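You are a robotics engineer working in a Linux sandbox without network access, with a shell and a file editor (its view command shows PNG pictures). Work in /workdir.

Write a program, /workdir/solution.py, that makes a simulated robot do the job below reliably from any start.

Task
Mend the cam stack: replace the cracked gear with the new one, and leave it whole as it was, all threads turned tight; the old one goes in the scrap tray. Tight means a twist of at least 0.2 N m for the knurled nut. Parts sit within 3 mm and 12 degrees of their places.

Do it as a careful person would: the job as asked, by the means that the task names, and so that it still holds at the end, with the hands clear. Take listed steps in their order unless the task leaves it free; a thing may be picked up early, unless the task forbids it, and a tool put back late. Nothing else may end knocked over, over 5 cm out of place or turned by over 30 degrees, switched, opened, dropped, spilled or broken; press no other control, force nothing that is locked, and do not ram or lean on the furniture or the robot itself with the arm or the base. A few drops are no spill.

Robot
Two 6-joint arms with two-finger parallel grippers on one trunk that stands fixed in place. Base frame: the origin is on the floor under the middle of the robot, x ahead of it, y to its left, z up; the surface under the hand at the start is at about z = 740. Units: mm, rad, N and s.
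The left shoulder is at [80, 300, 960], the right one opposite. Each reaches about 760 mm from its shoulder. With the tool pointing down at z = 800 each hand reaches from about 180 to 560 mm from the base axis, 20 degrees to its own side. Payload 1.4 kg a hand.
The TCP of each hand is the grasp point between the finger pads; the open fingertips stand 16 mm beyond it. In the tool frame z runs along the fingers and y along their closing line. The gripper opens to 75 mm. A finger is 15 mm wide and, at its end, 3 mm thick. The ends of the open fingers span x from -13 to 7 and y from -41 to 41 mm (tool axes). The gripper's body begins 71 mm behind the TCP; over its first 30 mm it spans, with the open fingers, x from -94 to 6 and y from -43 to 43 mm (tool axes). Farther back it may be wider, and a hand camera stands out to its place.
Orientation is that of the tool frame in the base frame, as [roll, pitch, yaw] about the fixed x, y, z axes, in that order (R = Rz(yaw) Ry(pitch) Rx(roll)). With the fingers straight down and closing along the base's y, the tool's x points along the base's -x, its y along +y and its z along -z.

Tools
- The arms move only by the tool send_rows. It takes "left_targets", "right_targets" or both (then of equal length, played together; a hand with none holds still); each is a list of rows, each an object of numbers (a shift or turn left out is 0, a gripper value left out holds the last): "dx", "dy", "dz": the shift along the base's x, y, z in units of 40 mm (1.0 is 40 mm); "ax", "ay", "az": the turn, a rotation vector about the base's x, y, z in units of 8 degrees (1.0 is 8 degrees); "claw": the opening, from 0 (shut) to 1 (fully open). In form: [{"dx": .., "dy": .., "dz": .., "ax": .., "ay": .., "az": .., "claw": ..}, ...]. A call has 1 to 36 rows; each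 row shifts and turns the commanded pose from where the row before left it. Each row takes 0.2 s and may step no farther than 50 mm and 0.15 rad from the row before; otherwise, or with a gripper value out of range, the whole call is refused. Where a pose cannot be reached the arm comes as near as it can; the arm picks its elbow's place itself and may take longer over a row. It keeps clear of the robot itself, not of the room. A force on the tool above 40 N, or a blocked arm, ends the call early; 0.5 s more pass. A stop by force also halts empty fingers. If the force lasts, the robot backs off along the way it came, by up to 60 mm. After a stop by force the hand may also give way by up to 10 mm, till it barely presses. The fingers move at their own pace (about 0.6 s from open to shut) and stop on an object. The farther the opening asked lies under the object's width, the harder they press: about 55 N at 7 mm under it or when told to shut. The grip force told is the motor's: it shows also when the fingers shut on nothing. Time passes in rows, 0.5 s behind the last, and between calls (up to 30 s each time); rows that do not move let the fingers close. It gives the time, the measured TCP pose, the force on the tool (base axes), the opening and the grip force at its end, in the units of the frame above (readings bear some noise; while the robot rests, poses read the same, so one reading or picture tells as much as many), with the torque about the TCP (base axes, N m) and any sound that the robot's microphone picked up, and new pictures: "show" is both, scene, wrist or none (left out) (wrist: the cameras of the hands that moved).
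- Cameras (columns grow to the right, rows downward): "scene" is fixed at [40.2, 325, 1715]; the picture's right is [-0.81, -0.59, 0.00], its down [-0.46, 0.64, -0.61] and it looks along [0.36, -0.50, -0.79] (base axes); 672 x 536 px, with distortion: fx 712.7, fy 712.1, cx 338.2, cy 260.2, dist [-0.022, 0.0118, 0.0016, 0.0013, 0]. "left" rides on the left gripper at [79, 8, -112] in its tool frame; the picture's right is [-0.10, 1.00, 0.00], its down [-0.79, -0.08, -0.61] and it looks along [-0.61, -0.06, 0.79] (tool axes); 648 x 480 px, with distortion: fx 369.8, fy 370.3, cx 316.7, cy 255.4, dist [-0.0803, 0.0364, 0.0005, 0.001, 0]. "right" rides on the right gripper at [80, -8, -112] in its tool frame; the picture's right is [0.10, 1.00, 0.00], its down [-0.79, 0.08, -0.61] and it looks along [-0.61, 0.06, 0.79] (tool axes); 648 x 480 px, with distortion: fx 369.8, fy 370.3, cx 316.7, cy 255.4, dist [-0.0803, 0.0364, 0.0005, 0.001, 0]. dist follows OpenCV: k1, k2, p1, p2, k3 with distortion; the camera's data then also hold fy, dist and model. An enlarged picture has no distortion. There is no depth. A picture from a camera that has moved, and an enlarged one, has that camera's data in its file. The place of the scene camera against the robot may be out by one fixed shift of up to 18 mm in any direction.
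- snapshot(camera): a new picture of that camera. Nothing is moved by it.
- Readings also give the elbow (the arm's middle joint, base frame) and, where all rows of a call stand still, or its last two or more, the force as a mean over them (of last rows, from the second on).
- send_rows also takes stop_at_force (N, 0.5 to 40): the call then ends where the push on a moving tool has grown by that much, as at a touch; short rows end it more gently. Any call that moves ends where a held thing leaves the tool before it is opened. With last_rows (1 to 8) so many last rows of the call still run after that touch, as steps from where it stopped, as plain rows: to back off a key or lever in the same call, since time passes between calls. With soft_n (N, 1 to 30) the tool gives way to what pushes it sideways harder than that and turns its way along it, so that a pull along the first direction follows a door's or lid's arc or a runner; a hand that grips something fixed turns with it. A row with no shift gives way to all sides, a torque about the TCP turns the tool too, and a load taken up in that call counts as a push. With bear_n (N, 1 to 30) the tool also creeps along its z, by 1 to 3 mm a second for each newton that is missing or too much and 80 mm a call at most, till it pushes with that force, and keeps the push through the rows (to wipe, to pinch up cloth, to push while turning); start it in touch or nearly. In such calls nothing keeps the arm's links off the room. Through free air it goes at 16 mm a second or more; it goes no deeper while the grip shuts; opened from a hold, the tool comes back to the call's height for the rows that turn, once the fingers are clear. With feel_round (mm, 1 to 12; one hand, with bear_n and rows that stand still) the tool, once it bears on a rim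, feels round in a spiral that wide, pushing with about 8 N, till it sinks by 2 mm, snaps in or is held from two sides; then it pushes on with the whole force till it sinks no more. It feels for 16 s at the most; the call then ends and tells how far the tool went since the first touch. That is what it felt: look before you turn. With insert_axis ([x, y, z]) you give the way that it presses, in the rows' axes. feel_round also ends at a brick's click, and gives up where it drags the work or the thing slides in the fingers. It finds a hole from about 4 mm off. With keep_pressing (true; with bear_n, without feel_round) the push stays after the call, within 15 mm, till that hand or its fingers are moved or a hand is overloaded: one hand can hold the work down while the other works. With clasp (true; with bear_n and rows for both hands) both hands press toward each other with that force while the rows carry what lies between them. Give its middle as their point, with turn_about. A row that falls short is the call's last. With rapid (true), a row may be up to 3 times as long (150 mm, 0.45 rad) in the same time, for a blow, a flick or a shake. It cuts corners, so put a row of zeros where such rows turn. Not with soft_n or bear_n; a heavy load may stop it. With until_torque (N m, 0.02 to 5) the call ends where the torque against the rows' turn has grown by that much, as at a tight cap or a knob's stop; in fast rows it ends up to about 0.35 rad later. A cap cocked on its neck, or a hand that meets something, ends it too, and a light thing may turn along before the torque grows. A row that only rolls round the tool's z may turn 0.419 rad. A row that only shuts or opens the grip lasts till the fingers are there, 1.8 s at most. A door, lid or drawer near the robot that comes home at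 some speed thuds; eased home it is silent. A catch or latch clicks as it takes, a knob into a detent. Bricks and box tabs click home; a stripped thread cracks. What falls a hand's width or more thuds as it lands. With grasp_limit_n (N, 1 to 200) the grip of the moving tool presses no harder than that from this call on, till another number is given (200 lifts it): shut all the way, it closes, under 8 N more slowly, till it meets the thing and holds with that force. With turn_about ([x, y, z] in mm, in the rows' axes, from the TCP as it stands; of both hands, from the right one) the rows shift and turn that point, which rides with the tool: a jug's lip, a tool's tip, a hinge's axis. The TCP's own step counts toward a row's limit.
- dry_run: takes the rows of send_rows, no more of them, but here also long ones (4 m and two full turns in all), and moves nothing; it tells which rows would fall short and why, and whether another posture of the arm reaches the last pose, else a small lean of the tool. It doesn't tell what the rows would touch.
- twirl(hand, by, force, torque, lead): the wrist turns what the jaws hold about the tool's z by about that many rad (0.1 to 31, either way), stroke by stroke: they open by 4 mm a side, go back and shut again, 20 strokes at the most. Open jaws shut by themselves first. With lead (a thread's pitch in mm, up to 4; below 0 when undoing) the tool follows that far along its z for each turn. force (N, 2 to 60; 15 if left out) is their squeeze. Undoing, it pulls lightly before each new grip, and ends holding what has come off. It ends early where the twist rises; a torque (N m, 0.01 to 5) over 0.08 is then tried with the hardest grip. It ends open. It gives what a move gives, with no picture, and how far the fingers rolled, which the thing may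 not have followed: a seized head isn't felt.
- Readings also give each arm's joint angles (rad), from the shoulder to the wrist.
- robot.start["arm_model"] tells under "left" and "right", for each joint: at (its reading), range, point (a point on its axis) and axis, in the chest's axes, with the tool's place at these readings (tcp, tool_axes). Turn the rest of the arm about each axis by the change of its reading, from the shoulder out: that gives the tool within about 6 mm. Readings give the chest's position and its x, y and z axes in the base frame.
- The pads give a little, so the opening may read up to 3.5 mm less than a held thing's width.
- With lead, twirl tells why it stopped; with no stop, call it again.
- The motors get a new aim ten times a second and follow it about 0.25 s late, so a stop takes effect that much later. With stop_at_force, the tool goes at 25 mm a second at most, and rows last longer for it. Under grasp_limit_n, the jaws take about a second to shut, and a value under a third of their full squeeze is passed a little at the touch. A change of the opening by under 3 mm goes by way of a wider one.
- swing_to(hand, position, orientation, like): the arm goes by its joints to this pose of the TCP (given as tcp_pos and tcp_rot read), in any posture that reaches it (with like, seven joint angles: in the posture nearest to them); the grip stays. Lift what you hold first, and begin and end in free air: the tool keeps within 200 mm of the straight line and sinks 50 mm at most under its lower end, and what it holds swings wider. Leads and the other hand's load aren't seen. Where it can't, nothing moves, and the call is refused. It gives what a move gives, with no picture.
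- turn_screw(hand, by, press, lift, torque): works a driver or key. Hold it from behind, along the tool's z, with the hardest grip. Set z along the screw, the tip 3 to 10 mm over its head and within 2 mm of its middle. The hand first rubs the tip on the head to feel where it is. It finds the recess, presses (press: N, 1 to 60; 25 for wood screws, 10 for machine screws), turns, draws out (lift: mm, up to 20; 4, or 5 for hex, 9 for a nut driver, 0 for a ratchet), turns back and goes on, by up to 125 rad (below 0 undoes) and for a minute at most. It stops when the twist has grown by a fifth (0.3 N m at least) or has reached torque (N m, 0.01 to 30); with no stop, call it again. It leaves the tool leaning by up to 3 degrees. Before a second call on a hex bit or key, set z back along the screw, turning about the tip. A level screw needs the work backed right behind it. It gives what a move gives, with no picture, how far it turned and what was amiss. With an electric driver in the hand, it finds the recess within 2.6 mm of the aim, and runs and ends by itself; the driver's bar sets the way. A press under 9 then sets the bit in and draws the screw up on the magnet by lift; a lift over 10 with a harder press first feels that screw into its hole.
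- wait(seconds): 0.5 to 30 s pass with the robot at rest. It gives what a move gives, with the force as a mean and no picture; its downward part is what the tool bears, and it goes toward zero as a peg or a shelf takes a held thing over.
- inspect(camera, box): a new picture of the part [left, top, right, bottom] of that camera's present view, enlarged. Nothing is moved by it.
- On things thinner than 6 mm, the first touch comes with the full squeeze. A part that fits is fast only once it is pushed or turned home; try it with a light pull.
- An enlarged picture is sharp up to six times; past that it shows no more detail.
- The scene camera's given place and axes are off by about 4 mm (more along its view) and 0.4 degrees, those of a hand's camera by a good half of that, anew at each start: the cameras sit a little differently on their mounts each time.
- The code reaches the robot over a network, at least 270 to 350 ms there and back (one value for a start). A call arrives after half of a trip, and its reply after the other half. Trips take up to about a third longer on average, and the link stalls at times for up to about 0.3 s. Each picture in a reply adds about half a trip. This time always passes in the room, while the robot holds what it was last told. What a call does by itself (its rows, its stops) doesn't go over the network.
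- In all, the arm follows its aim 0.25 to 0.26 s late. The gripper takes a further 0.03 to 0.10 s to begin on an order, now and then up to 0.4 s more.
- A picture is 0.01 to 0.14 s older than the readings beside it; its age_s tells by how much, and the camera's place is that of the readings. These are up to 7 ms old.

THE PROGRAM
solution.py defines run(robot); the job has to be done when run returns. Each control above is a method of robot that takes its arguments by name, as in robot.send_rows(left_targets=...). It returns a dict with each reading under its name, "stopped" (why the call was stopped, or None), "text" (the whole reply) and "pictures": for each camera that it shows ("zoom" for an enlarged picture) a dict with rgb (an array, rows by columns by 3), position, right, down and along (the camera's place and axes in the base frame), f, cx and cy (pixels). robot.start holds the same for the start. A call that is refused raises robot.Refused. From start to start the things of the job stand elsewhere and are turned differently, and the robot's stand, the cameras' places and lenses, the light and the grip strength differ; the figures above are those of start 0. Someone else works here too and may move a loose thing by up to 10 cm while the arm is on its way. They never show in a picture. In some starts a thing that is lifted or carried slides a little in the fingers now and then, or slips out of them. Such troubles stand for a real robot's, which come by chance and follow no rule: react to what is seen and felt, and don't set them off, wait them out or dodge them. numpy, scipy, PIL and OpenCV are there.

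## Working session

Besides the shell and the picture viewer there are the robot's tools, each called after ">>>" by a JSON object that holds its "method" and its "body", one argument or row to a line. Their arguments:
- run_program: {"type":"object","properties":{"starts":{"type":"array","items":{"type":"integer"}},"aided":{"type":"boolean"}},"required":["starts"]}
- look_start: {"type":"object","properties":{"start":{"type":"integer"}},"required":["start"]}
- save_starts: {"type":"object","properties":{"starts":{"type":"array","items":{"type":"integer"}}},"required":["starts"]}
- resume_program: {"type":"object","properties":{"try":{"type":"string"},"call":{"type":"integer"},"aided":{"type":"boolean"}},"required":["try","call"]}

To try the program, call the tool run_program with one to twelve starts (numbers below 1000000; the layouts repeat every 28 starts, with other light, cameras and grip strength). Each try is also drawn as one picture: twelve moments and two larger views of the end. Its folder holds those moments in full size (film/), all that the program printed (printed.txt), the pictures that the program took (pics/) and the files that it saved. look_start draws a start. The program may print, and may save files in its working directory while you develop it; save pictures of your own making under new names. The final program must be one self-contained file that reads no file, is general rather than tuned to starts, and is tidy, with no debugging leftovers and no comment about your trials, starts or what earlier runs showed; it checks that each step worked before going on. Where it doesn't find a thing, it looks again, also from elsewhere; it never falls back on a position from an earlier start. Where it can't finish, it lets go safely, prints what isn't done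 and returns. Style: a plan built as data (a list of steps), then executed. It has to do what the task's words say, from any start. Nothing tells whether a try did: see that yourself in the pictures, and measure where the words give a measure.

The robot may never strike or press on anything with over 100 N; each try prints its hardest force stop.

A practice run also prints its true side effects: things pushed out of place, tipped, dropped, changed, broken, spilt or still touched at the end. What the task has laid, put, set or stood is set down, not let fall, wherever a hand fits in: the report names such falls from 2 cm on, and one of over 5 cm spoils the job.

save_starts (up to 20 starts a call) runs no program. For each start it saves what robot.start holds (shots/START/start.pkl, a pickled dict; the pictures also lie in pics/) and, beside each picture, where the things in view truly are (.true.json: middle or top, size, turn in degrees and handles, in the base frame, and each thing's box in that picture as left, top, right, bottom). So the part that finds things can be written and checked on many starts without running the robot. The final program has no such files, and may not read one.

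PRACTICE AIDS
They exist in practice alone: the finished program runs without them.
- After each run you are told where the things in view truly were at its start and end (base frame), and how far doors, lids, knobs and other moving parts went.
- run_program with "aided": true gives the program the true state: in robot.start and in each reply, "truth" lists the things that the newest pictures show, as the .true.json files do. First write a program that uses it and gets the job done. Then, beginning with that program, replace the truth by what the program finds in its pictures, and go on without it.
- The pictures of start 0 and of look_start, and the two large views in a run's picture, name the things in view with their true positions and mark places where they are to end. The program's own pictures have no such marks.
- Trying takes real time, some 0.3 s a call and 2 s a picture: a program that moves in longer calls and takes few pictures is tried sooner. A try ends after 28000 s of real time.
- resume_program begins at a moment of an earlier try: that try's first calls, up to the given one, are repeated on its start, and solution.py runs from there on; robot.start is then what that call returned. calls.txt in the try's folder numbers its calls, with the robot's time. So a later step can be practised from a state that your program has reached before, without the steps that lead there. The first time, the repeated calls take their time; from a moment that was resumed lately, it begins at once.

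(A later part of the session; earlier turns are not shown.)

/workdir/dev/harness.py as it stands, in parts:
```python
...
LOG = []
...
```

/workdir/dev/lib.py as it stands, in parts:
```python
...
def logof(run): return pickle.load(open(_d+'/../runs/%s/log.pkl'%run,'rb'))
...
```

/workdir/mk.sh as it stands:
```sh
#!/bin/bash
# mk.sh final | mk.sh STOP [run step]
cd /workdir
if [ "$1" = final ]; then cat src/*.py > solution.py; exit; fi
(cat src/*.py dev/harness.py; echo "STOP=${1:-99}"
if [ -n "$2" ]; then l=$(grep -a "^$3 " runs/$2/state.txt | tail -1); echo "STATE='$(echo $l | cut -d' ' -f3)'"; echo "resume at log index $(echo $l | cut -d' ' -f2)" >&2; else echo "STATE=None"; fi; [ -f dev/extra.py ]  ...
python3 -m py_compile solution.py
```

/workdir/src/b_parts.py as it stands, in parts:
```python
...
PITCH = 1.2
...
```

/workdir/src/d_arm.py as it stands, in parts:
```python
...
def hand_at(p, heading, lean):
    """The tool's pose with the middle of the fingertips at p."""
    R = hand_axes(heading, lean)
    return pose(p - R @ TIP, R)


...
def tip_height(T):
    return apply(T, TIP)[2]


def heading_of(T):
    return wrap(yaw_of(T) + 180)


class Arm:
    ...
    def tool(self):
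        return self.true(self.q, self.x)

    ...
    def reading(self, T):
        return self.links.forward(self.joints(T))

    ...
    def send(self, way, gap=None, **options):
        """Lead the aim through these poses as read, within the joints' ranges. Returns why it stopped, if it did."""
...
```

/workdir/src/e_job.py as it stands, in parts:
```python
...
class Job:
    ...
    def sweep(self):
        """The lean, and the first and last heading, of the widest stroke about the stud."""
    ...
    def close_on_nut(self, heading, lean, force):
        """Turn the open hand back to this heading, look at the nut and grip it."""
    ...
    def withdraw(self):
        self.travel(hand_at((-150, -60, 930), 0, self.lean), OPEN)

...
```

```bash
cd /workdir && cat > t20.py <<'E'
import sys; sys.path.insert(0,'dev')
from lib import *
L=logof(sys.argv[1]); last=None
for k,e in enumerate(L):
    if k<int(sys.argv[2]) or k>int(sys.argv[3]): continue
    t=e['r'].get('truth')
    if t:
        s=' | '.join('%s %s %.0f'%(x['name'].split()[-1],np.round(x['centre'][:3]).astype(int),x['yaw']) for x in sorted(t,key=lambda x:-x['centre'][2] if 'centre' in x else 0) if x['name'] in('knurled nut','pressure plate','pattern cam'))
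        if s!=last: print(k,s)
        last=s
    if e['kw'].get('until_torque'): print('   ',k,'grip',e['r']['right_grip_force'],'M',e['r']['right_torque'],e['r']['stopped'],[v for kk,v in e['r'].items() if 'sound' in kk])
E
python3 t20.py 014_start0 300 490 | cut -c1-260; python3 t20.py 012_start0 20 45 | cut -c1-260; python3 - <<'E'
import sys; sys.path.insert(0,'/workdir/dev')
from lib import *
L=logof('014_start0'); print([t for t in L[366]['r']['truth'] if 'nut' in t['name']][:1]); print(L[485]['r']['text'][-900:])
E
```

```text
300 nut [ 463 -131  885] -176 | plate [ 464 -130  854] -78 | cam [ 464 -131  845] -90 | cam [ 464 -130  835] -90 | cam [ 464 -130  825] -90 | cam [ 464 -130  815] -90 | cam [ 464 -132  805] -90 | cam [ 464 -131  795] -90
301 nut [ 465 -131  885] -176 | plate [ 464 -130  854] -78 | cam [ 464 -131  845] -90 | cam [ 464 -130  835] -90 | cam [ 464 -130  825] -90 | cam [ 464 -130  815] -90 | cam [ 464 -132  805] -90 | cam [ 464 -131  795] -90
303 nut [ 465 -130  876] -176 | plate [ 464 -130  854] -78 | cam [ 464 -131  845] -90 | cam [ 464 -130  835] -90 | cam [ 464 -130  825] -90 | cam [ 464 -130  815] -90 | cam [ 464 -132  805] -90 | cam [ 464 -131  795] -90
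304 nut [ 464 -130  872] -176 | plate [ 464 -130  854] -78 | cam [ 464 -131  845] -90 | cam [ 464 -130  835] -90 | cam [ 464 -130  825] -90 | cam [ 464 -130  815] -90 | cam [ 464 -132  805] -90 | cam [ 464 -131  795] -90
314 nut [ 464 -130  871] -40 | plate [ 464 -130  854] -78 | cam [ 464 -131  845] -90 | cam [ 464 -130  835] -90 | cam [ 464 -130  825] -90 | cam [ 464 -130  815] -90 | cam [ 464 -132  805] -90 | cam [ 464 -131  795] -90
320 nut [ 464 -130  871] 96 | plate [ 464 -130  854] -78 | cam [ 464 -131  845] -90 | cam [ 464 -130  835] -90 | cam [ 464 -130  825] -90 | cam [ 464 -130  815] -90 | cam [ 464 -132  805] -90 | cam [ 464 -131  795] -90
325 nut [ 464 -130  870] -128 | plate [ 464 -130  854] -78 | cam [ 464 -131  845] -90 | cam [ 464 -130  835] -90 | cam [ 464 -130  825] -90 | cam [ 464 -130  815] -90 | cam [ 464 -132  805] -90 | cam [ 464 -131  795] -90
331 nut [ 464 -130  869] 8 | plate [ 464 -130  854] -78 | cam [ 464 -131  845] -90 | cam [ 464 -130  835] -90 | cam [ 464 -130  825] -90 | cam [ 464 -130  815] -90 | cam [ 464 -132  805] -90 | cam [ 464 -131  795] -90
337 nut [ 464 -130  868] 144 | plate [ 464 -130  854] -78 | cam [ 464 -131  845] -90 | cam [ 464 -130  835] -90 | cam [ 464 -130  825] -90 | cam [ 464 -130  815] -90 | cam [ 464 -132  805] -90 | cam [ 464 -131  795] -90
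342 nut [ 464 -130  868] -80 | plate [ 464 -130  854] -78 | cam [ 464 -131  845] -90 | cam [ 464 -130  835] -90 | cam [ 464 -130  825] -90 | cam [ 464 -130  815] -90 | cam [ 464 -132  805] -90 | cam [ 464 -131  795] -90
347 nut [ 464 -130  867] 55 | plate [ 464 -130  854] -78 | cam [ 464 -131  845] -90 | cam [ 464 -130  835] -90 | cam [ 464 -130  825] -90 | cam [ 464 -130  815] -90 | cam [ 464 -132  805] -90 | cam [ 464 -131  795] -90
    347 grip 27.3 M [-0.06, 0.04, -0.01] None []
352 nut [ 464 -130  866] -169 | plate [ 464 -130  854] -78 | cam [ 464 -131  845] -90 | cam [ 464 -130  835] -90 | cam [ 464 -130  825] -90 | cam [ 464 -130  815] -90 | cam [ 464 -132  805] -90 | cam [ 464 -131  795] -90
    352 grip 25.7 M [-0.01, 0.01, 0.05] None []
353 nut [ 464 -130  866] -170 | plate [ 464 -130  854] -78 | cam [ 464 -131  845] -90 | cam [ 464 -130  835] -90 | cam [ 464 -130  825] -90 | cam [ 464 -130  815] -90 | cam [ 464 -132  805] -90 | cam [ 464 -131  795] -90
358 nut [ 464 -130  865] -35 | plate [ 464 -130  854] -78 | cam [ 464 -131  845] -90 | cam [ 464 -130  835] -90 | cam [ 464 -130  825] -90 | cam [ 464 -130  815] -90 | cam [ 464 -132  805] -90 | cam [ 464 -131  795] -90
    358 grip 26.4 M [0.01, -0.21, 0.05] None []
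359 nut [ 464 -130  865] -34 | plate [ 464 -130  854] -78 | cam [ 464 -131  845] -90 | cam [ 464 -130  835] -90 | cam [ 464 -130  825] -90 | cam [ 464 -130  815] -90 | cam [ 464 -132  805] -90 | cam [ 464 -131  795] -90
364 nut [ 464 -130  865] -100 | plate [ 464 -130  854] -78 | cam [ 464 -131  845] -90 | cam [ 464 -130  835] -90 | cam [ 464 -130  825] -90 | cam [ 464 -130  815] -90 | cam [ 464 -132  805] -90 | cam [ 464 -131  795] -90
    364 grip 26.3 M [0.01, -0.21, 0.24] None []
    370 grip 26.0 M [0.04, -0.01, 0.25] None []
    376 grip 26.3 M [0.04, -0.1, 0.23] None []
    382 grip 26.1 M [0.04, -0.1, 0.25] None []
    388 grip 26.3 M [0.02, 0.0, 0.28] None []
    394 grip 25.1 M [0.0, -0.14, 0.24] None []
399 nut [ 464 -130  865] -172 | plate [ 464 -130  854] -115 | cam [ 464 -132  845] -109 | cam [ 465 -130  835] -101 | cam [ 464 -130  825] -98 | cam [ 464 -130  815] -91 | cam [ 464 -132  805] -91 | cam [ 464 -131  795] -91
    399 grip 24.8 M [0.05, -0.17, 0.16] None []
400 nut [ 464 -130  865] -172 | plate [ 464 -130  854] -115 | cam [ 464 -132  845] -108 | cam [ 464 -130  835] -101 | cam [ 464 -130  825] -97 | cam [ 464 -130  815] -91 | cam [ 464 -132  805] -91 | cam [ 464 -131  795] -91
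404 nut [ 464 -130  865] -172 | plate [ 464 -130  854] -114 | cam [ 464 -132  845] -108 | cam [ 465 -130  835] -100 | cam [ 464 -130  825] -97 | cam [ 464 -130  815] -91 | cam [ 464 -132  805] -91 | cam [ 464 -131  795] -91
405 nut [ 464 -130  865] 168 | plate [ 464 -130  853] -123 | cam [ 464 -132  845] -109 | cam [ 465 -130  835] -101 | cam [ 464 -130  825] -98 | cam [ 464 -130  815] -91 | cam [ 464 -132  805] -91 | cam [ 464 -131  795] -91
    405 grip 25.1 M [0.05, -0.2, 0.21] None []
406 nut [ 464 -130  865] 167 | plate [ 464 -130  854] -122 | cam [ 464 -132  845] -109 | cam [ 465 -130  835] -101 | cam [ 464 -130  825] -98 | cam [ 464 -130  815] -91 | cam [ 464 -132  805] -91 | cam [ 464 -131  795] -91
410 nut [ 464 -130  865] 168 | plate [ 464 -130  853] -122 | cam [ 464 -132  845] -108 | cam [ 465 -130  835] -101 | cam [ 464 -130  825] -97 | cam [ 464 -130  815] -91 | cam [ 465 -132  805] -91 | cam [ 464 -131  795] -91
411 nut [ 464 -130  865] 148 | plate [ 464 -130  853] -129 | cam [ 464 -132  845] -109 | cam [ 465 -130  835] -101 | cam [ 464 -130  825] -97 | cam [ 464 -130  815] -91 | cam [ 465 -132  805] -91 | cam [ 464 -131  795] -91
    411 grip 26.4 M [-0.03, -0.1, 0.18] None []
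412 nut [ 464 -130  865] 148 | plate [ 464 -130  854] -129 | cam [ 464 -132  845] -109 | cam [ 465 -130  835] -101 | cam [ 464 -130  825] -97 | cam [ 464 -130  815] -91 | cam [ 464 -132  805] -91 | cam [ 464 -131  795] -91
416 nut [ 464 -130  865] 148 | plate [ 464 -130  853] -129 | cam [ 464 -132  845] -108 | cam [ 465 -130  835] -100 | cam [ 464 -130  825] -97 | cam [ 464 -130  815] -91 | cam [ 465 -132  805] -91 | cam [ 464 -131  795] -91
417 nut [ 464 -130  865] 128 | plate [ 464 -130  853] -137 | cam [ 464 -132  844] -109 | cam [ 465 -130  835] -101 | cam [ 464 -130  825] -97 | cam [ 464 -130  815] -91 | cam [ 465 -132  805] -91 | cam [ 464 -131  795] -91
    417 grip 27.3 M [-0.03, 0.03, 0.15] None []
418 nut [ 464 -130  865] 128 | plate [ 464 -130  854] -137 | cam [ 464 -132  845] -109 | cam [ 464 -130  835] -101 | cam [ 464 -130  825] -97 | cam [ 464 -130  815] -91 | cam [ 464 -132  805] -91 | cam [ 464 -131  795] -91
422 nut [ 464 -130  865] 128 | plate [ 464 -130  853] -136 | cam [ 464 -132  844] -108 | cam [ 465 -130  835] -100 | cam [ 465 -130  825] -97 | cam [ 464 -130  815] -90 | cam [ 465 -132  805] -91 | cam [ 464 -131  795] -90
423 nut [ 464 -130  864] 108 | plate [ 464 -130  853] -145 | cam [ 464 -132  844] -109 | cam [ 465 -130  835] -101 | cam [ 465 -130  825] -97 | cam [ 464 -130  815] -91 | cam [ 465 -132  805] -91 | cam [ 464 -131  795] -91
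    423 grip 26.1 M [0.05, -0.23, 0.2] None []
424 nut [ 464 -130  864] 108 | plate [ 464 -130  854] -144 | cam [ 464 -132  845] -109 | cam [ 465 -130  835] -101 | cam [ 464 -130  825] -97 | cam [ 464 -130  815] -91 | cam [ 465 -132  805] -91 | cam [ 464 -131  795] -91
428 nut [ 464 -130  864] 109 | plate [ 464 -130  853] -144 | cam [ 464 -132  844] -108 | cam [ 465 -130  835] -101 | cam [ 465 -130  825] -97 | cam [ 464 -130  815] -90 | cam [ 465 -132  805] -91 | cam [ 464 -131  795] -90
429 nut [ 464 -130  864] 101 | plate [ 464 -130  853] -146 | cam [ 464 -131  844] -107 | cam [ 465 -130  835] -100 | cam [ 465 -130  825] -97 | cam [ 464 -130  815] -90 | cam [ 465 -132  805] -91 | cam [ 464 -131  795] -90
    429 grip 26.2 M [-0.02, -0.14, 0.2] None []
430 nut [ 464 -130  864] 101 | plate [ 464 -130  854] -146 | cam [ 464 -131  845] -106 | cam [ 465 -130  835] -99 | cam [ 465 -130  825] -97 | cam [ 464 -130  815] -90 | cam [ 465 -132  805] -91 | cam [ 464 -131  795] -90
433 nut [ 464 -130  864] 101 | plate [ 464 -130  853] -146 | cam [ 464 -131  844] -106 | cam [ 465 -130  835] -99 | cam [ 465 -130  825] -97 | cam [ 464 -130  815] -90 | cam [ 465 -132  805] -91 | cam [ 464 -131  795] -90
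434 nut [ 464 -130  864] 101 | plate [ 464 -130  853] -145 | cam [ 464 -131  844] -105 | cam [ 465 -130  835] -98 | cam [ 465 -130  825] -96 | cam [ 464 -130  815] -90 | cam [ 465 -132  805] -91 | cam [ 464 -131  795] -90
    434 grip 25.5 M [0.01, -0.06, 0.2] None []
435 nut [ 464 -130  864] 101 | plate [ 464 -130  854] -145 | cam [ 464 -131  845] -105 | cam [ 465 -130  835] -98 | cam [ 465 -130  825] -96 | cam [ 464 -130  815] -90 | cam [ 465 -132  805] -91 | cam [ 464 -131  795] -90
439 nut [ 464 -130  864] 101 | plate [ 464 -130  853] -145 | cam [ 464 -131  844] -105 | cam [ 465 -130  835] -98 | cam [ 465 -130  825] -96 | cam [ 464 -130  815] -90 | cam [ 465 -132  805] -91 | cam [ 464 -131  795] -90
440 nut [ 464 -130  864] 101 | plate [ 464 -130  853] -145 | cam [ 464 -131  844] -104 | cam [ 465 -130  835] -98 | cam [ 465 -130  825] -96 | cam [ 464 -130  815] -90 | cam [ 465 -132  805] -91 | cam [ 464 -131  795] -90
    440 grip 26.6 M [0.02, -0.06, 0.16] None []
441 nut [ 464 -130  864] 101 | plate [ 464 -130  854] -144 | cam [ 464 -131  845] -104 | cam [ 465 -130  835] -98 | cam [ 465 -130  825] -96 | cam [ 464 -130  815] -90 | cam [ 465 -132  805] -91 | cam [ 464 -131  795] -90
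445 nut [ 464 -130  864] 101 | plate [ 464 -130  853] -144 | cam [ 464 -131  844] -104 | cam [ 465 -130  835] -98 | cam [ 465 -130  825] -96 | cam [ 464 -130  815] -90 | cam [ 465 -132  805] -91 | cam [ 464 -131  795] -90
446 nut [ 464 -130  864] 101 | plate [ 464 -130  853] -144 | cam [ 464 -131  844] -104 | cam [ 465 -130  834] -98 | cam [ 465 -130  825] -96 | cam [ 464 -130  815] -90 | cam [ 465 -132  805] -91 | cam [ 464 -131  795] -90
    446 grip 26.8 M [-0.03, -0.13, 0.22] None []
447 nut [ 464 -130  864] 101 | plate [ 464 -130  854] -144 | cam [ 464 -131  845] -104 | cam [ 465 -130  835] -98 | cam [ 465 -130  825] -96 | cam [ 464 -130  815] -90 | cam [ 465 -132  805] -91 | cam [ 464 -131  795] -90
451 nut [ 464 -130  864] 101 | plate [ 464 -130  853] -144 | cam [ 464 -131  844] -104 | cam [ 465 -130  835] -98 | cam [ 465 -130  825] -96 | cam [ 464 -130  815] -90 | cam [ 465 -132  805] -91 | cam [ 464 -131  795] -90
    452 grip 26.2 M [-0.02, 0.03, 0.2] None []
453 nut [ 464 -130  864] 101 | plate [ 464 -130  854] -144 | cam [ 464 -131  845] -104 | cam [ 465 -130  835] -98 | cam [ 465 -130  825] -96 | cam [ 464 -130  815] -90 | cam [ 465 -132  805] -91 | cam [ 464 -131  795] -90
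456 nut [ 464 -130  864] 101 | plate [ 464 -130  853] -144 | cam [ 464 -131  844] -104 | cam [ 465 -130  835] -98 | cam [ 465 -130  825] -96 | cam [ 464 -130  815] -90 | cam [ 465 -132  805] -91 | cam [ 464 -131  795] -90
457 nut [ 464 -130  864] 101 | plate [ 464 -130  853] -144 | cam [ 464 -131  844] -103 | cam [ 465 -130  835] -98 | cam [ 465 -130  825] -96 | cam [ 464 -130  815] -90 | cam [ 465 -132  805] -91 | cam [ 464 -131  795] -90
    457 grip 25.7 M [0.01, -0.01, 0.19] None []
458 nut [ 464 -130  864] 101 | plate [ 464 -130  854] -144 | cam [ 464 -131  845] -103 | cam [ 465 -130  835] -98 | cam [ 465 -130  825] -96 | cam [ 464 -130  815] -90 | cam [ 465 -132  805] -91 | cam [ 464 -131  795] -90
462 nut [ 464 -130  864] 101 | plate [ 464 -130  853] -144 | cam [ 464 -131  844] -103 | cam [ 465 -130  835] -98 | cam [ 465 -130  825] -96 | cam [ 464 -130  815] -90 | cam [ 465 -132  805] -91 | cam [ 464 -131  795] -90
    463 grip 25.8 M [-0.04, 0.08, 0.21] None []
464 nut [ 464 -130  864] 101 | plate [ 464 -130  854] -144 | cam [ 464 -131  845] -103 | cam [ 465 -130  835] -98 | cam [ 465 -130  825] -96 | cam [ 464 -130  815] -90 | cam [ 465 -132  805] -91 | cam [ 464 -131  795] -90
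468 nut [ 464 -130  864] 101 | plate [ 464 -130  853] -144 | cam [ 464 -131  844] -103 | cam [ 465 -130  835] -98 | cam [ 465 -130  825] -96 | cam [ 464 -130  815] -90 | cam [ 465 -132  805] -91 | cam [ 464 -131  795] -90
    469 grip 26.4 M [-0.01, 0.05, 0.2] None []
470 nut [ 464 -130  864] 101 | plate [ 464 -130  854] -144 | cam [ 464 -131  845] -103 | cam [ 465 -130  835] -98 | cam [ 465 -130  825] -96 | cam [ 464 -130  815] -90 | cam [ 465 -132  805] -91 | cam [ 464 -131  795] -90
474 nut [ 464 -130  864] 101 | plate [ 464 -130  853] -144 | cam [ 464 -131  844] -103 | cam [ 465 -130  835] -98 | cam [ 465 -130  825] -96 | cam [ 464 -130  815] -90 | cam [ 465 -132  805] -91 | cam [ 464 -131  795] -90
    475 grip 26.2 M [-0.02, -0.12, 0.2] None []
476 nut [ 464 -130  864] 101 | plate [ 464 -130  854] -144 | cam [ 464 -131  845] -103 | cam [ 465 -130  835] -98 | cam [ 465 -130  825] -96 | cam [ 464 -130  815] -90 | cam [ 465 -132  805] -91 | cam [ 464 -131  795] -90
479 nut [ 464 -130  864] 101 | plate [ 464 -130  853] -144 | cam [ 464 -131  844] -103 | cam [ 465 -130  835] -98 | cam [ 465 -130  825] -96 | cam [ 464 -130  815] -90 | cam [ 465 -132  805] -91 | cam [ 464 -131  795] -90
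    480 grip 26.8 M [-0.05, -0.09, 0.24] None []
481 nut [ 464 -130  864] 101 | plate [ 464 -130  854] -144 | cam [ 464 -131  845] -103 | cam [ 465 -130  835] -98 | cam [ 465 -130  825] -96 | cam [ 464 -130  815] -90 | cam [ 465 -132  805] -91 | cam [ 464 -131  795] -90
484 nut [ 464 -130  864] 101 | plate [ 464 -130  853] -144 | cam [ 464 -131  844] -103 | cam [ 465 -130  835] -98 | cam [ 465 -130  825] -96 | cam [ 464 -130  815] -90 | cam [ 465 -132  805] -91 | cam [ 464 -131  795] -90
485 nut [ 464 -130  864] 101 | plate [ 464 -130  853] -144 | cam [ 464 -131  844] -103 | cam [ 465 -130  834] -97 | cam [ 465 -130  825] -96 | cam [ 464 -130  815] -90 | cam [ 465 -132  805] -91 | cam [ 464 -131  795] -90
    485 grip 27.2 M [-0.1, 0.09, -0.02] stopped in row 25 (right hand): the torque grew by the amount asked; the commanded pose is now the measured one []
486 nut [ 464 -130  864] 101 | plate [ 464 -130  854] -144 | cam [ 464 -131  845] -103 | cam [ 465 -130  835] -97 | cam [ 465 -130  825] -96 | cam [ 464 -130  815] -90 | cam [ 465 -132  805] -91 | cam [ 464 -131  795] -90
20 nut [ 464 -130  865] -90 | plate [ 464 -130  854] -90 | cam [ 464 -131  845] -90 | cam [ 464 -130  835] -90 | cam [ 464 -130  825] -90 | cam [ 464 -130  815] -90 | cam [ 464 -131  805] -90 | cam [ 464 -130  795] -90
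27 nut [ 464 -130  865] -90 | plate [ 464 -130  853] -90 | cam [ 464 -131  845] -90 | cam [ 464 -130  835] -90 | cam [ 464 -130  825] -90 | cam [ 464 -130  815] -90 | cam [ 464 -131  805] -90 | cam [ 464 -130  795] -90
28 nut [ 464 -130  865] 133 | plate [ 464 -130  854] -78 | cam [ 464 -131  845] -81 | cam [ 464 -130  835] -81 | cam [ 464 -130  825] -81 | cam [ 464 -130  815] -89 | cam [ 464 -132  805] -89 | cam [ 464 -130  795] -89
    28 grip 32.3 M [-0.04, 0.06, -0.04] None []
33 nut [ 464 -130  866] -2 | plate [ 464 -130  854] -78 | cam [ 464 -131  845] -81 | cam [ 464 -130  835] -81 | cam [ 464 -130  825] -81 | cam [ 464 -130  815] -89 | cam [ 464 -132  805] -89 | cam [ 464 -130  795] -89
    33 grip 32.0 M [0.02, -0.05, -0.12] None []
38 nut [ 464 -130  867] -137 | plate [ 464 -130  854] -78 | cam [ 464 -131  845] -81 | cam [ 464 -130  835] -81 | cam [ 464 -130  825] -81 | cam [ 464 -130  815] -89 | cam [ 464 -132  805] -89 | cam [ 464 -130  795] -89
    38 grip 31.5 M [-0.06, 0.13, -0.02] None []
43 nut [ 464 -130  868] 87 | plate [ 464 -130  854] -78 | cam [ 464 -131  845] -81 | cam [ 464 -130  835] -81 | cam [ 464 -130  825] -81 | cam [ 464 -130  815] -89 | cam [ 464 -132  805] -89 | cam [ 464 -130  795] -89
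[{'name': 'knurled nut', 'centre': [464.0, -130.0, 865.0], 'size': [26.0, 26.0, 15.0], 'yaw': -100.0, 'tilt': 0, 'foot_top_z': [858.0, 873.0]}]
time: 1342.0
left_tcp_pos: [306.1, 300.0, 1031.6]
left_tcp_rot: [3.137, 0.002, 3.133]
left_ft_force: [0.0, 1.3, -1.0]
left_torque: [0.02, 0.03, 0.04]
left_finger_gap: 74.7
left_grip_force: 0.1
left_joint angles: [0.005, 0.084, 0.0, 1.531, 1.525, 1.576, -0.003]
left_elbow: [104.2, 297.3, 1223.4]
right_tcp_pos: [460.4, -121.6, 876.9]
right_tcp_rot: [3.1, 0.159, 2.278]
right_ft_force: [0.9, 0.1, 0.5]
right_torque: [-0.1, 0.09, -0.02]
right_finger_gap: 24.8
right_grip_force: 27.2
right_joint angles: [0.377, 0.661, 0.0, 1.335, 1.052, 1.707, 1.232]
right_elbow: [229.4, -233.9, 1166.6]
right joints allow a turn about the tool's z of: [0.698, -3.316]
chest position: [0.3, 0.0, 960.1]
chest axes: [[1.0, 0.0, 0.0], [0.0, 1.0, 0.0], [0.0, 0.0, 1.0]]
stopped in row 25 (right hand): the torque grew by the amount asked; the commanded pose is now the measured one
```

```bash
cd /workdir && grep -a -i -c "crack\|sound\|heard" runs/014_start0/calls.txt; python3 - <<'E'
import sys; sys.path.insert(0,'/workdir/dev')
from lib import *
L=logof('014_start0')
ks=set()
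for k,e in enumerate(L):
    for key in e['r']:
        if key not in ks: ks.add(key); print(k,key)
print(L[399]['r']['text'][-400:])
E
cat > dev/extra.py <<'E'


def probe(job):
    arm, nut = job.arm, job.nut
    lean, first, last = job.sweep()
    def tell(h):
        r = LOG[-1]['r']; t = {x['name'] + ('' if x['name'] != 'pattern cam' else str(round(x['centre'][2] / 10 - .5))): x for x in r['truth'] if 'centre' in x}
        print('P cmd %.0f h %.1f Mz %.2f grip %.0f nut %s plate %s cam %s %s' % (h, heading_of(arm.tool()), arm.twist, r['right_grip_force'], *[t.get(n, {}).get('yaw') for n in ('knurled nut', 'pressure plate', 'pattern cam84')], [(k, v) for k, v in r.items() if 'sound' in k or 'heard' in k or 'mic' in k]))
    job.close_on_nut(20, lean, 200)
    z = tip_height(arm.tool())
    for h in [*range(20, 44, 2), 60, 80, 100, 80, 60, 40, *range(34, -30, -2), *range(-30, -90, -5)]:
        arm.send([arm.reading(hand_at((0, 0, z + PITCH * (h - 20) / 360), h, lean))]); tell(h)
    for h in range(-88, -50, 2):
        arm.send([arm.reading(hand_at((0, 0, z + PITCH * (h - 20) / 360), h, lean))]); tell(h)
    arm.send([], 50)
    job.withdraw()
def _plan(job): return [("find the stack", job.survey), ("probe", probe, job)]
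plan = _plan
E
./mk.sh 99
```

```text
0
0 stopped
0 text
0 time
0 right_tcp_pos
0 right_tcp_rot
0 right_ft_force
0 right_torque
0 right_finger_gap
0 right_grip_force
0 right_joint angles
0 right_elbow
0 chest position
0 chest axes
0 taken
0 truth
0 arm_model
0 pictures
1 right joints allow a turn about the tool's z of
5 right_mean force
485 stopped in row 25 (right hand)
, 0.125, 1.623]
right_ft_force: [-0.1, -1.6, 1.4]
right_torque: [0.05, -0.17, 0.16]
right_finger_gap: 24.5
right_grip_force: 24.8
right_joint angles: [0.368, 0.651, 0.0, 1.344, 1.157, 1.7, 1.885]
right_elbow: [229.9, -233.1, 1168.7]
right joints allow a turn about the tool's z of: [0.0, -4.014]
chest position: [0.3, 0.0, 960.1]
chest axes: [[1.0, 0.0, 0.0001], [0.0, 1.0, 0.0], [-0.0001, 0.0, 1.0]]
```

>>> {"method": "run_program", "body": {
  "starts": [0,5],
  "aided": true
}}

```text
start 0: the program ran to its end; ended at 137 s after 103 calls; force stops 0; side effects: none; picture: runs/015_start0/film.png
truly, at the start (base frame, mm): new gear middle [368.0, -72.0, 748.0], turned 138.0 degrees; pattern cam middle [464.0, -130.0, 795.0], turned -90.0 degrees; pattern cam middle [464.0, -131.0, 805.0], turned -90.0 degrees; pattern cam middle [464.0, -130.0, 815.0], turned -90.0 degrees; pattern cam middle [464.0, -130.0, 825.0], turned -90.0 degrees; pattern cam middle [464.0, -130.0, 835.0], turned -90.0 degrees; pattern cam middle [464.0, -131.0, 845.0], turned -90.0 degrees; pressure plate middle [464.0, -130.0, 854.0], turned -90.0 degrees; knurled nut middle [464.0, -130.0, 865.0], turned -90.0 degrees; cracked gear middle [464.0, -130.0, 782.0], turned -90.0 degrees; scrap top [488.0, 38.0, 744.0], turned -65.0 degrees; top end bell middle [449.0, 250.0, 764.0], turned -90.0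 degrees; thick washer middle [419.0, 143.0, 744.0], turned -90.0 degrees; thick washer middle [474.0, 143.0, 744.0], turned -90.0 degrees; thumb nut middle [549.0, 310.0, 747.0], turned -90.0 degrees; thumb nut middle [549.0, 250.0, 747.0], turned -90.0 degrees
truly, at the end (base frame, mm): new gear middle [368.0, -72.0, 748.0], turned 138.0 degrees; pattern cam middle [464.0, -131.0, 795.0], turned -91.0 degrees; pattern cam middle [464.0, -132.0, 805.0], turned -91.0 degrees; pattern cam middle [464.0, -130.0, 815.0], turned -91.0 degrees; pattern cam middle [464.0, -130.0, 825.0], turned -100.0 degrees; pattern cam middle [464.0, -130.0, 835.0], turned -100.0 degrees; pattern cam middle [464.0, -131.0, 845.0], turned -99.0 degrees; pressure plate middle [464.0, -130.0, 854.0], turned -117.0 degrees; knurled nut middle [464.0, -130.0, 864.0], turned -159.0 degrees; cracked gear middle [464.0, -130.0, 782.0], turned -90.0 degrees; scrap top [488.0, 38.0, 744.0], turned -65.0 degrees; top end bell middle [449.0, 250.0, 764.0], turned -90.0 degrees; thick washer middle [419.0, 143.0, 744.0], turned -90.0 degrees; scrap tray middle [488.0, 38.0, 751.0], turned -65.0 degrees; thick washer middle [474.0, 143.0, 744.0], turned -90.0 degrees; thumb nut middle [549.0, 310.0, 747.0], turned -90.0 degrees
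 []
P cmd -24 h -21.9 Mz 0.15 grip 55 nut -131.0 plate -117.0 cam -105.0 []
P cmd -26 h -24.0 Mz 0.20 grip 55 nut -133.0 plate -118.0 cam -105.0 []
P cmd -28 h -25.9 Mz 0.20 grip 55 nut -135.0 plate -119.0 cam -105.0 []
P cmd -30 h -27.9 Mz 0.22 grip 55 nut -137.0 plate -119.0 cam -105.0 []
P cmd -35 h -32.8 Mz 0.24 grip 55 nut -142.0 plate -120.0 cam -106.0 []
P cmd -40 h -37.6 Mz 0.25 grip 56 nut -147.0 plate -121.0 cam -106.0 []
P cmd -45 h -42.6 Mz 0.23 grip 55 nut -151.0 plate -123.0 cam -106.0 []
P cmd -50 h -47.4 Mz 0.22 grip 55 nut -156.0 plate -124.0 cam -106.0 []
P cmd -55 h -52.7 Mz 0.34 grip 55 nut -161.0 plate -125.0 cam -106.0 []
P cmd -60 h -57.3 Mz 0.29 grip 55 nut -166.0 plate -126.0 cam -106.0 []
P cmd -65 h -62.5 Mz 0.25 grip 55 nut -171.0 plate -128.0 cam -106.0 []
P cmd -70 h -67.7 Mz 0.26 grip 55 nut -176.0 plate -129.0 cam -106.0 []
P cmd -75 h -72.6 Mz 0.30 grip 56 nut 179.0 plate -130.0 cam -107.0 []
P cmd -80 h -77.5 Mz 0.32 grip 56 nut 174.0 plate -131.0 cam -107.0 []
P cmd -85 h -81.3 Mz 0.61 grip 55 nut 171.0 plate -132.0 cam -106.0 []
P cmd -88 h -83.6 Mz 0.68 grip 56 nut 171.0 plate -132.0 cam -106.0 []
P cmd -86 h -83.6 Mz 0.37 grip 55 nut 171.0 plate -131.0 cam -105.0 []
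P cmd -84 h -83.6 Mz 0.08 grip 54 nut 171.0 plate -131.0 cam -105.0 []
P cmd -82 h -82.8 Mz -0.04 grip 55 nut 172.0 plate -131.0 cam -105.0 []
P cmd -80 h -81.2 Mz -0.15 grip 54 nut 173.0 plate -130.0 cam -104.0 []
P cmd -78 h -79.7 Mz -0.15 grip 55 nut 175.0 plate -129.0 cam -104.0 []
P cmd -76 h -77.7 Mz -0.20 grip 55 nut 177.0 plate -128.0 cam -103.0 []
P cmd -74 h -75.6 Mz -0.14 grip 55 nut 179.0 plate -127.0 cam -103.0 []
P cmd -72 h -73.7 Mz -0.18 grip 55 nut -179.0 plate -126.0 cam -103.0 []
P cmd -70 h -71.7 Mz -0.19 grip 55 nut -177.0 plate -125.0 cam -102.0 []
P cmd -68 h -69.7 Mz -0.20 grip 55 nut -175.0 plate -124.0 cam -102.0 []
P cmd -66 h -67.8 Mz -0.21 grip 54 nut -174.0 plate -123.0 cam -101.0 []
P cmd -64 h -65.7 Mz -0.19 grip 55 nut -172.0 plate -122.0 cam -101.0 []
P cmd -62 h -63.8 Mz -0.20 grip 55 nut -170.0 plate -121.0 cam -101.0 []
P cmd -60 h -61.8 Mz -0.21 grip 55 nut -168.0 plate -120.0 cam -100.0 []
P cmd -58 h -59.7 Mz -0.20 grip 54 nut -166.0 plate -119.0 cam -100.0 []
P cmd -56 h -57.8 Mz -0.18 grip 55 nut -164.0 plate -118.0 cam -100.0 []
P cmd -54 h -55.7 Mz -0.15 grip 55 nut -162.0 plate -117.0 cam -100.0 []
P cmd -52 h -53.7 Mz -0.14 grip 55 nut -160.0 plate -117.0 cam -99.0 []
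The cam stack is mended.
END t 137 wall 496

start 5: the program ran to its end; ended at 144 s after 103 calls; force stops 0; side effects: none; picture: runs/015_start5/film.png
truly, at the start (base frame, mm): new gear middle [316.0, 49.0, 748.0], turned 124.0 degrees; pattern cam middle [464.0, -80.0, 795.0], turned -90.0 degrees; pattern cam middle [464.0, -81.0, 805.0], turned -90.0 degrees; pattern cam middle [464.0, -80.0, 815.0], turned -90.0 degrees; pattern cam middle [464.0, -80.0, 825.0], turned -90.0 degrees; pattern cam middle [464.0, -80.0, 835.0], turned -90.0 degrees; pattern cam middle [464.0, -81.0, 845.0], turned -90.0 degrees; pressure plate middle [464.0, -80.0, 854.0], turned -90.0 degrees; knurled nut middle [464.0, -80.0, 865.0], turned -90.0 degrees; cracked gear middle [464.0, -80.0, 782.0], turned -90.0 degrees; scrap top [532.0, 90.0, 744.0], turned -116.0 degrees; top end bell middle [449.0, 300.0, 764.0], turned -90.0 degrees; thick washer middle [419.0, 193.0, 744.0], turned -90.0 degrees; thick washer middle [474.0, 193.0, 744.0], turned -90.0 degrees; thumb nut middle [549.0, 300.0, 747.0], turned -90.0 degrees; brush cartridge middle [549.0, 240.0, 750.0], turned -90.0 degrees
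truly, at the end (base frame, mm): new gear middle [316.0, 49.0, 748.0], turned 124.0 degrees; pattern cam middle [464.0, -81.0, 795.0], turned -90.0 degrees; pattern cam middle [464.0, -82.0, 805.0], turned -90.0 degrees; pattern cam middle [464.0, -80.0, 815.0], turned -91.0 degrees; pattern cam middle [464.0, -80.0, 825.0], turned -100.0 degrees; pattern cam middle [464.0, -80.0, 835.0], turned -99.0 degrees; pattern cam middle [464.0, -81.0, 845.0], turned -99.0 degrees; pressure plate middle [464.0, -80.0, 854.0], turned -118.0 degrees; knurled nut middle [464.0, -80.0, 864.0], turned -163.0 degrees; cracked gear middle [464.0, -80.0, 782.0], turned -90.0 degrees; scrap top [532.0, 90.0, 744.0], turned -116.0 degrees; top end bell middle [449.0, 300.0, 764.0], turned -90.0 degrees; thick washer middle [419.0, 193.0, 744.0], turned -90.0 degrees; thick washer middle [474.0, 193.0, 744.0], turned -90.0 degrees; thumb nut middle [549.0, 300.0, 747.0], turned -90.0 degrees; brush cartridge middle [549.0, 240.0, 750.0], turned -90.0 degrees
0 []
P cmd -24 h -21.7 Mz 0.19 grip 58 nut -131.0 plate -118.0 cam -105.0 []
P cmd -26 h -23.8 Mz 0.18 grip 58 nut -133.0 plate -119.0 cam -105.0 []
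P cmd -28 h -26.2 Mz 0.16 grip 58 nut -135.0 plate -119.0 cam -105.0 []
P cmd -30 h -28.0 Mz 0.20 grip 58 nut -137.0 plate -120.0 cam -105.0 []
P cmd -35 h -32.7 Mz 0.24 grip 58 nut -141.0 plate -121.0 cam -106.0 []
P cmd -40 h -37.4 Mz 0.23 grip 58 nut -146.0 plate -122.0 cam -106.0 []
P cmd -45 h -42.5 Mz 0.16 grip 58 nut -151.0 plate -123.0 cam -106.0 []
P cmd -50 h -47.3 Mz 0.26 grip 58 nut -156.0 plate -124.0 cam -106.0 []
P cmd -55 h -52.5 Mz 0.29 grip 57 nut -161.0 plate -126.0 cam -106.0 []
P cmd -60 h -57.2 Mz 0.27 grip 58 nut -165.0 plate -127.0 cam -106.0 []
P cmd -65 h -62.1 Mz 0.27 grip 58 nut -170.0 plate -129.0 cam -106.0 []
P cmd -70 h -67.8 Mz 0.27 grip 58 nut -176.0 plate -130.0 cam -106.0 []
P cmd -75 h -72.5 Mz 0.20 grip 58 nut 179.0 plate -131.0 cam -106.0 []
P cmd -80 h -77.2 Mz 0.29 grip 57 nut 175.0 plate -132.0 cam -107.0 []
P cmd -85 h -82.8 Mz 0.32 grip 58 nut 170.0 plate -134.0 cam -107.0 []
P cmd -88 h -86.1 Mz 0.24 grip 58 nut 166.0 plate -135.0 cam -107.0 []
P cmd -86 h -86.1 Mz 0.06 grip 58 nut 166.0 plate -134.0 cam -106.0 []
P cmd -84 h -85.0 Mz -0.03 grip 58 nut 167.0 plate -133.0 cam -105.0 []
P cmd -82 h -83.1 Mz -0.17 grip 59 nut 169.0 plate -132.0 cam -104.0 []
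P cmd -80 h -81.6 Mz -0.09 grip 58 nut 171.0 plate -132.0 cam -104.0 []
P cmd -78 h -79.7 Mz -0.14 grip 58 nut 172.0 plate -131.0 cam -104.0 []
P cmd -76 h -77.4 Mz -0.26 grip 58 nut 175.0 plate -129.0 cam -103.0 []
P cmd -74 h -75.6 Mz -0.21 grip 58 nut 176.0 plate -128.0 cam -103.0 []
P cmd -72 h -73.6 Mz -0.16 grip 58 nut 178.0 plate -128.0 cam -103.0 []
P cmd -70 h -71.5 Mz -0.21 grip 59 nut -180.0 plate -126.0 cam -102.0 []
P cmd -68 h -69.5 Mz -0.22 grip 58 nut -178.0 plate -126.0 cam -102.0 []
P cmd -66 h -67.6 Mz -0.20 grip 58 nut -176.0 plate -125.0 cam -102.0 []
P cmd -64 h -65.7 Mz -0.21 grip 57 nut -174.0 plate -124.0 cam -101.0 []
P cmd -62 h -63.5 Mz -0.20 grip 59 nut -172.0 plate -122.0 cam -101.0 []
P cmd -60 h -61.6 Mz -0.20 grip 58 nut -170.0 plate -121.0 cam -100.0 []
P cmd -58 h -59.4 Mz -0.18 grip 58 nut -168.0 plate -121.0 cam -100.0 []
P cmd -56 h -57.4 Mz -0.14 grip 58 nut -166.0 plate -120.0 cam -100.0 []
P cmd -54 h -55.6 Mz -0.11 grip 58 nut -164.0 plate -119.0 cam -99.0 []
P cmd -52 h -53.6 Mz -0.15 grip 58 nut -162.0 plate -118.0 cam -99.0 []
The cam stack is mended.
END t 144 wall 519
```

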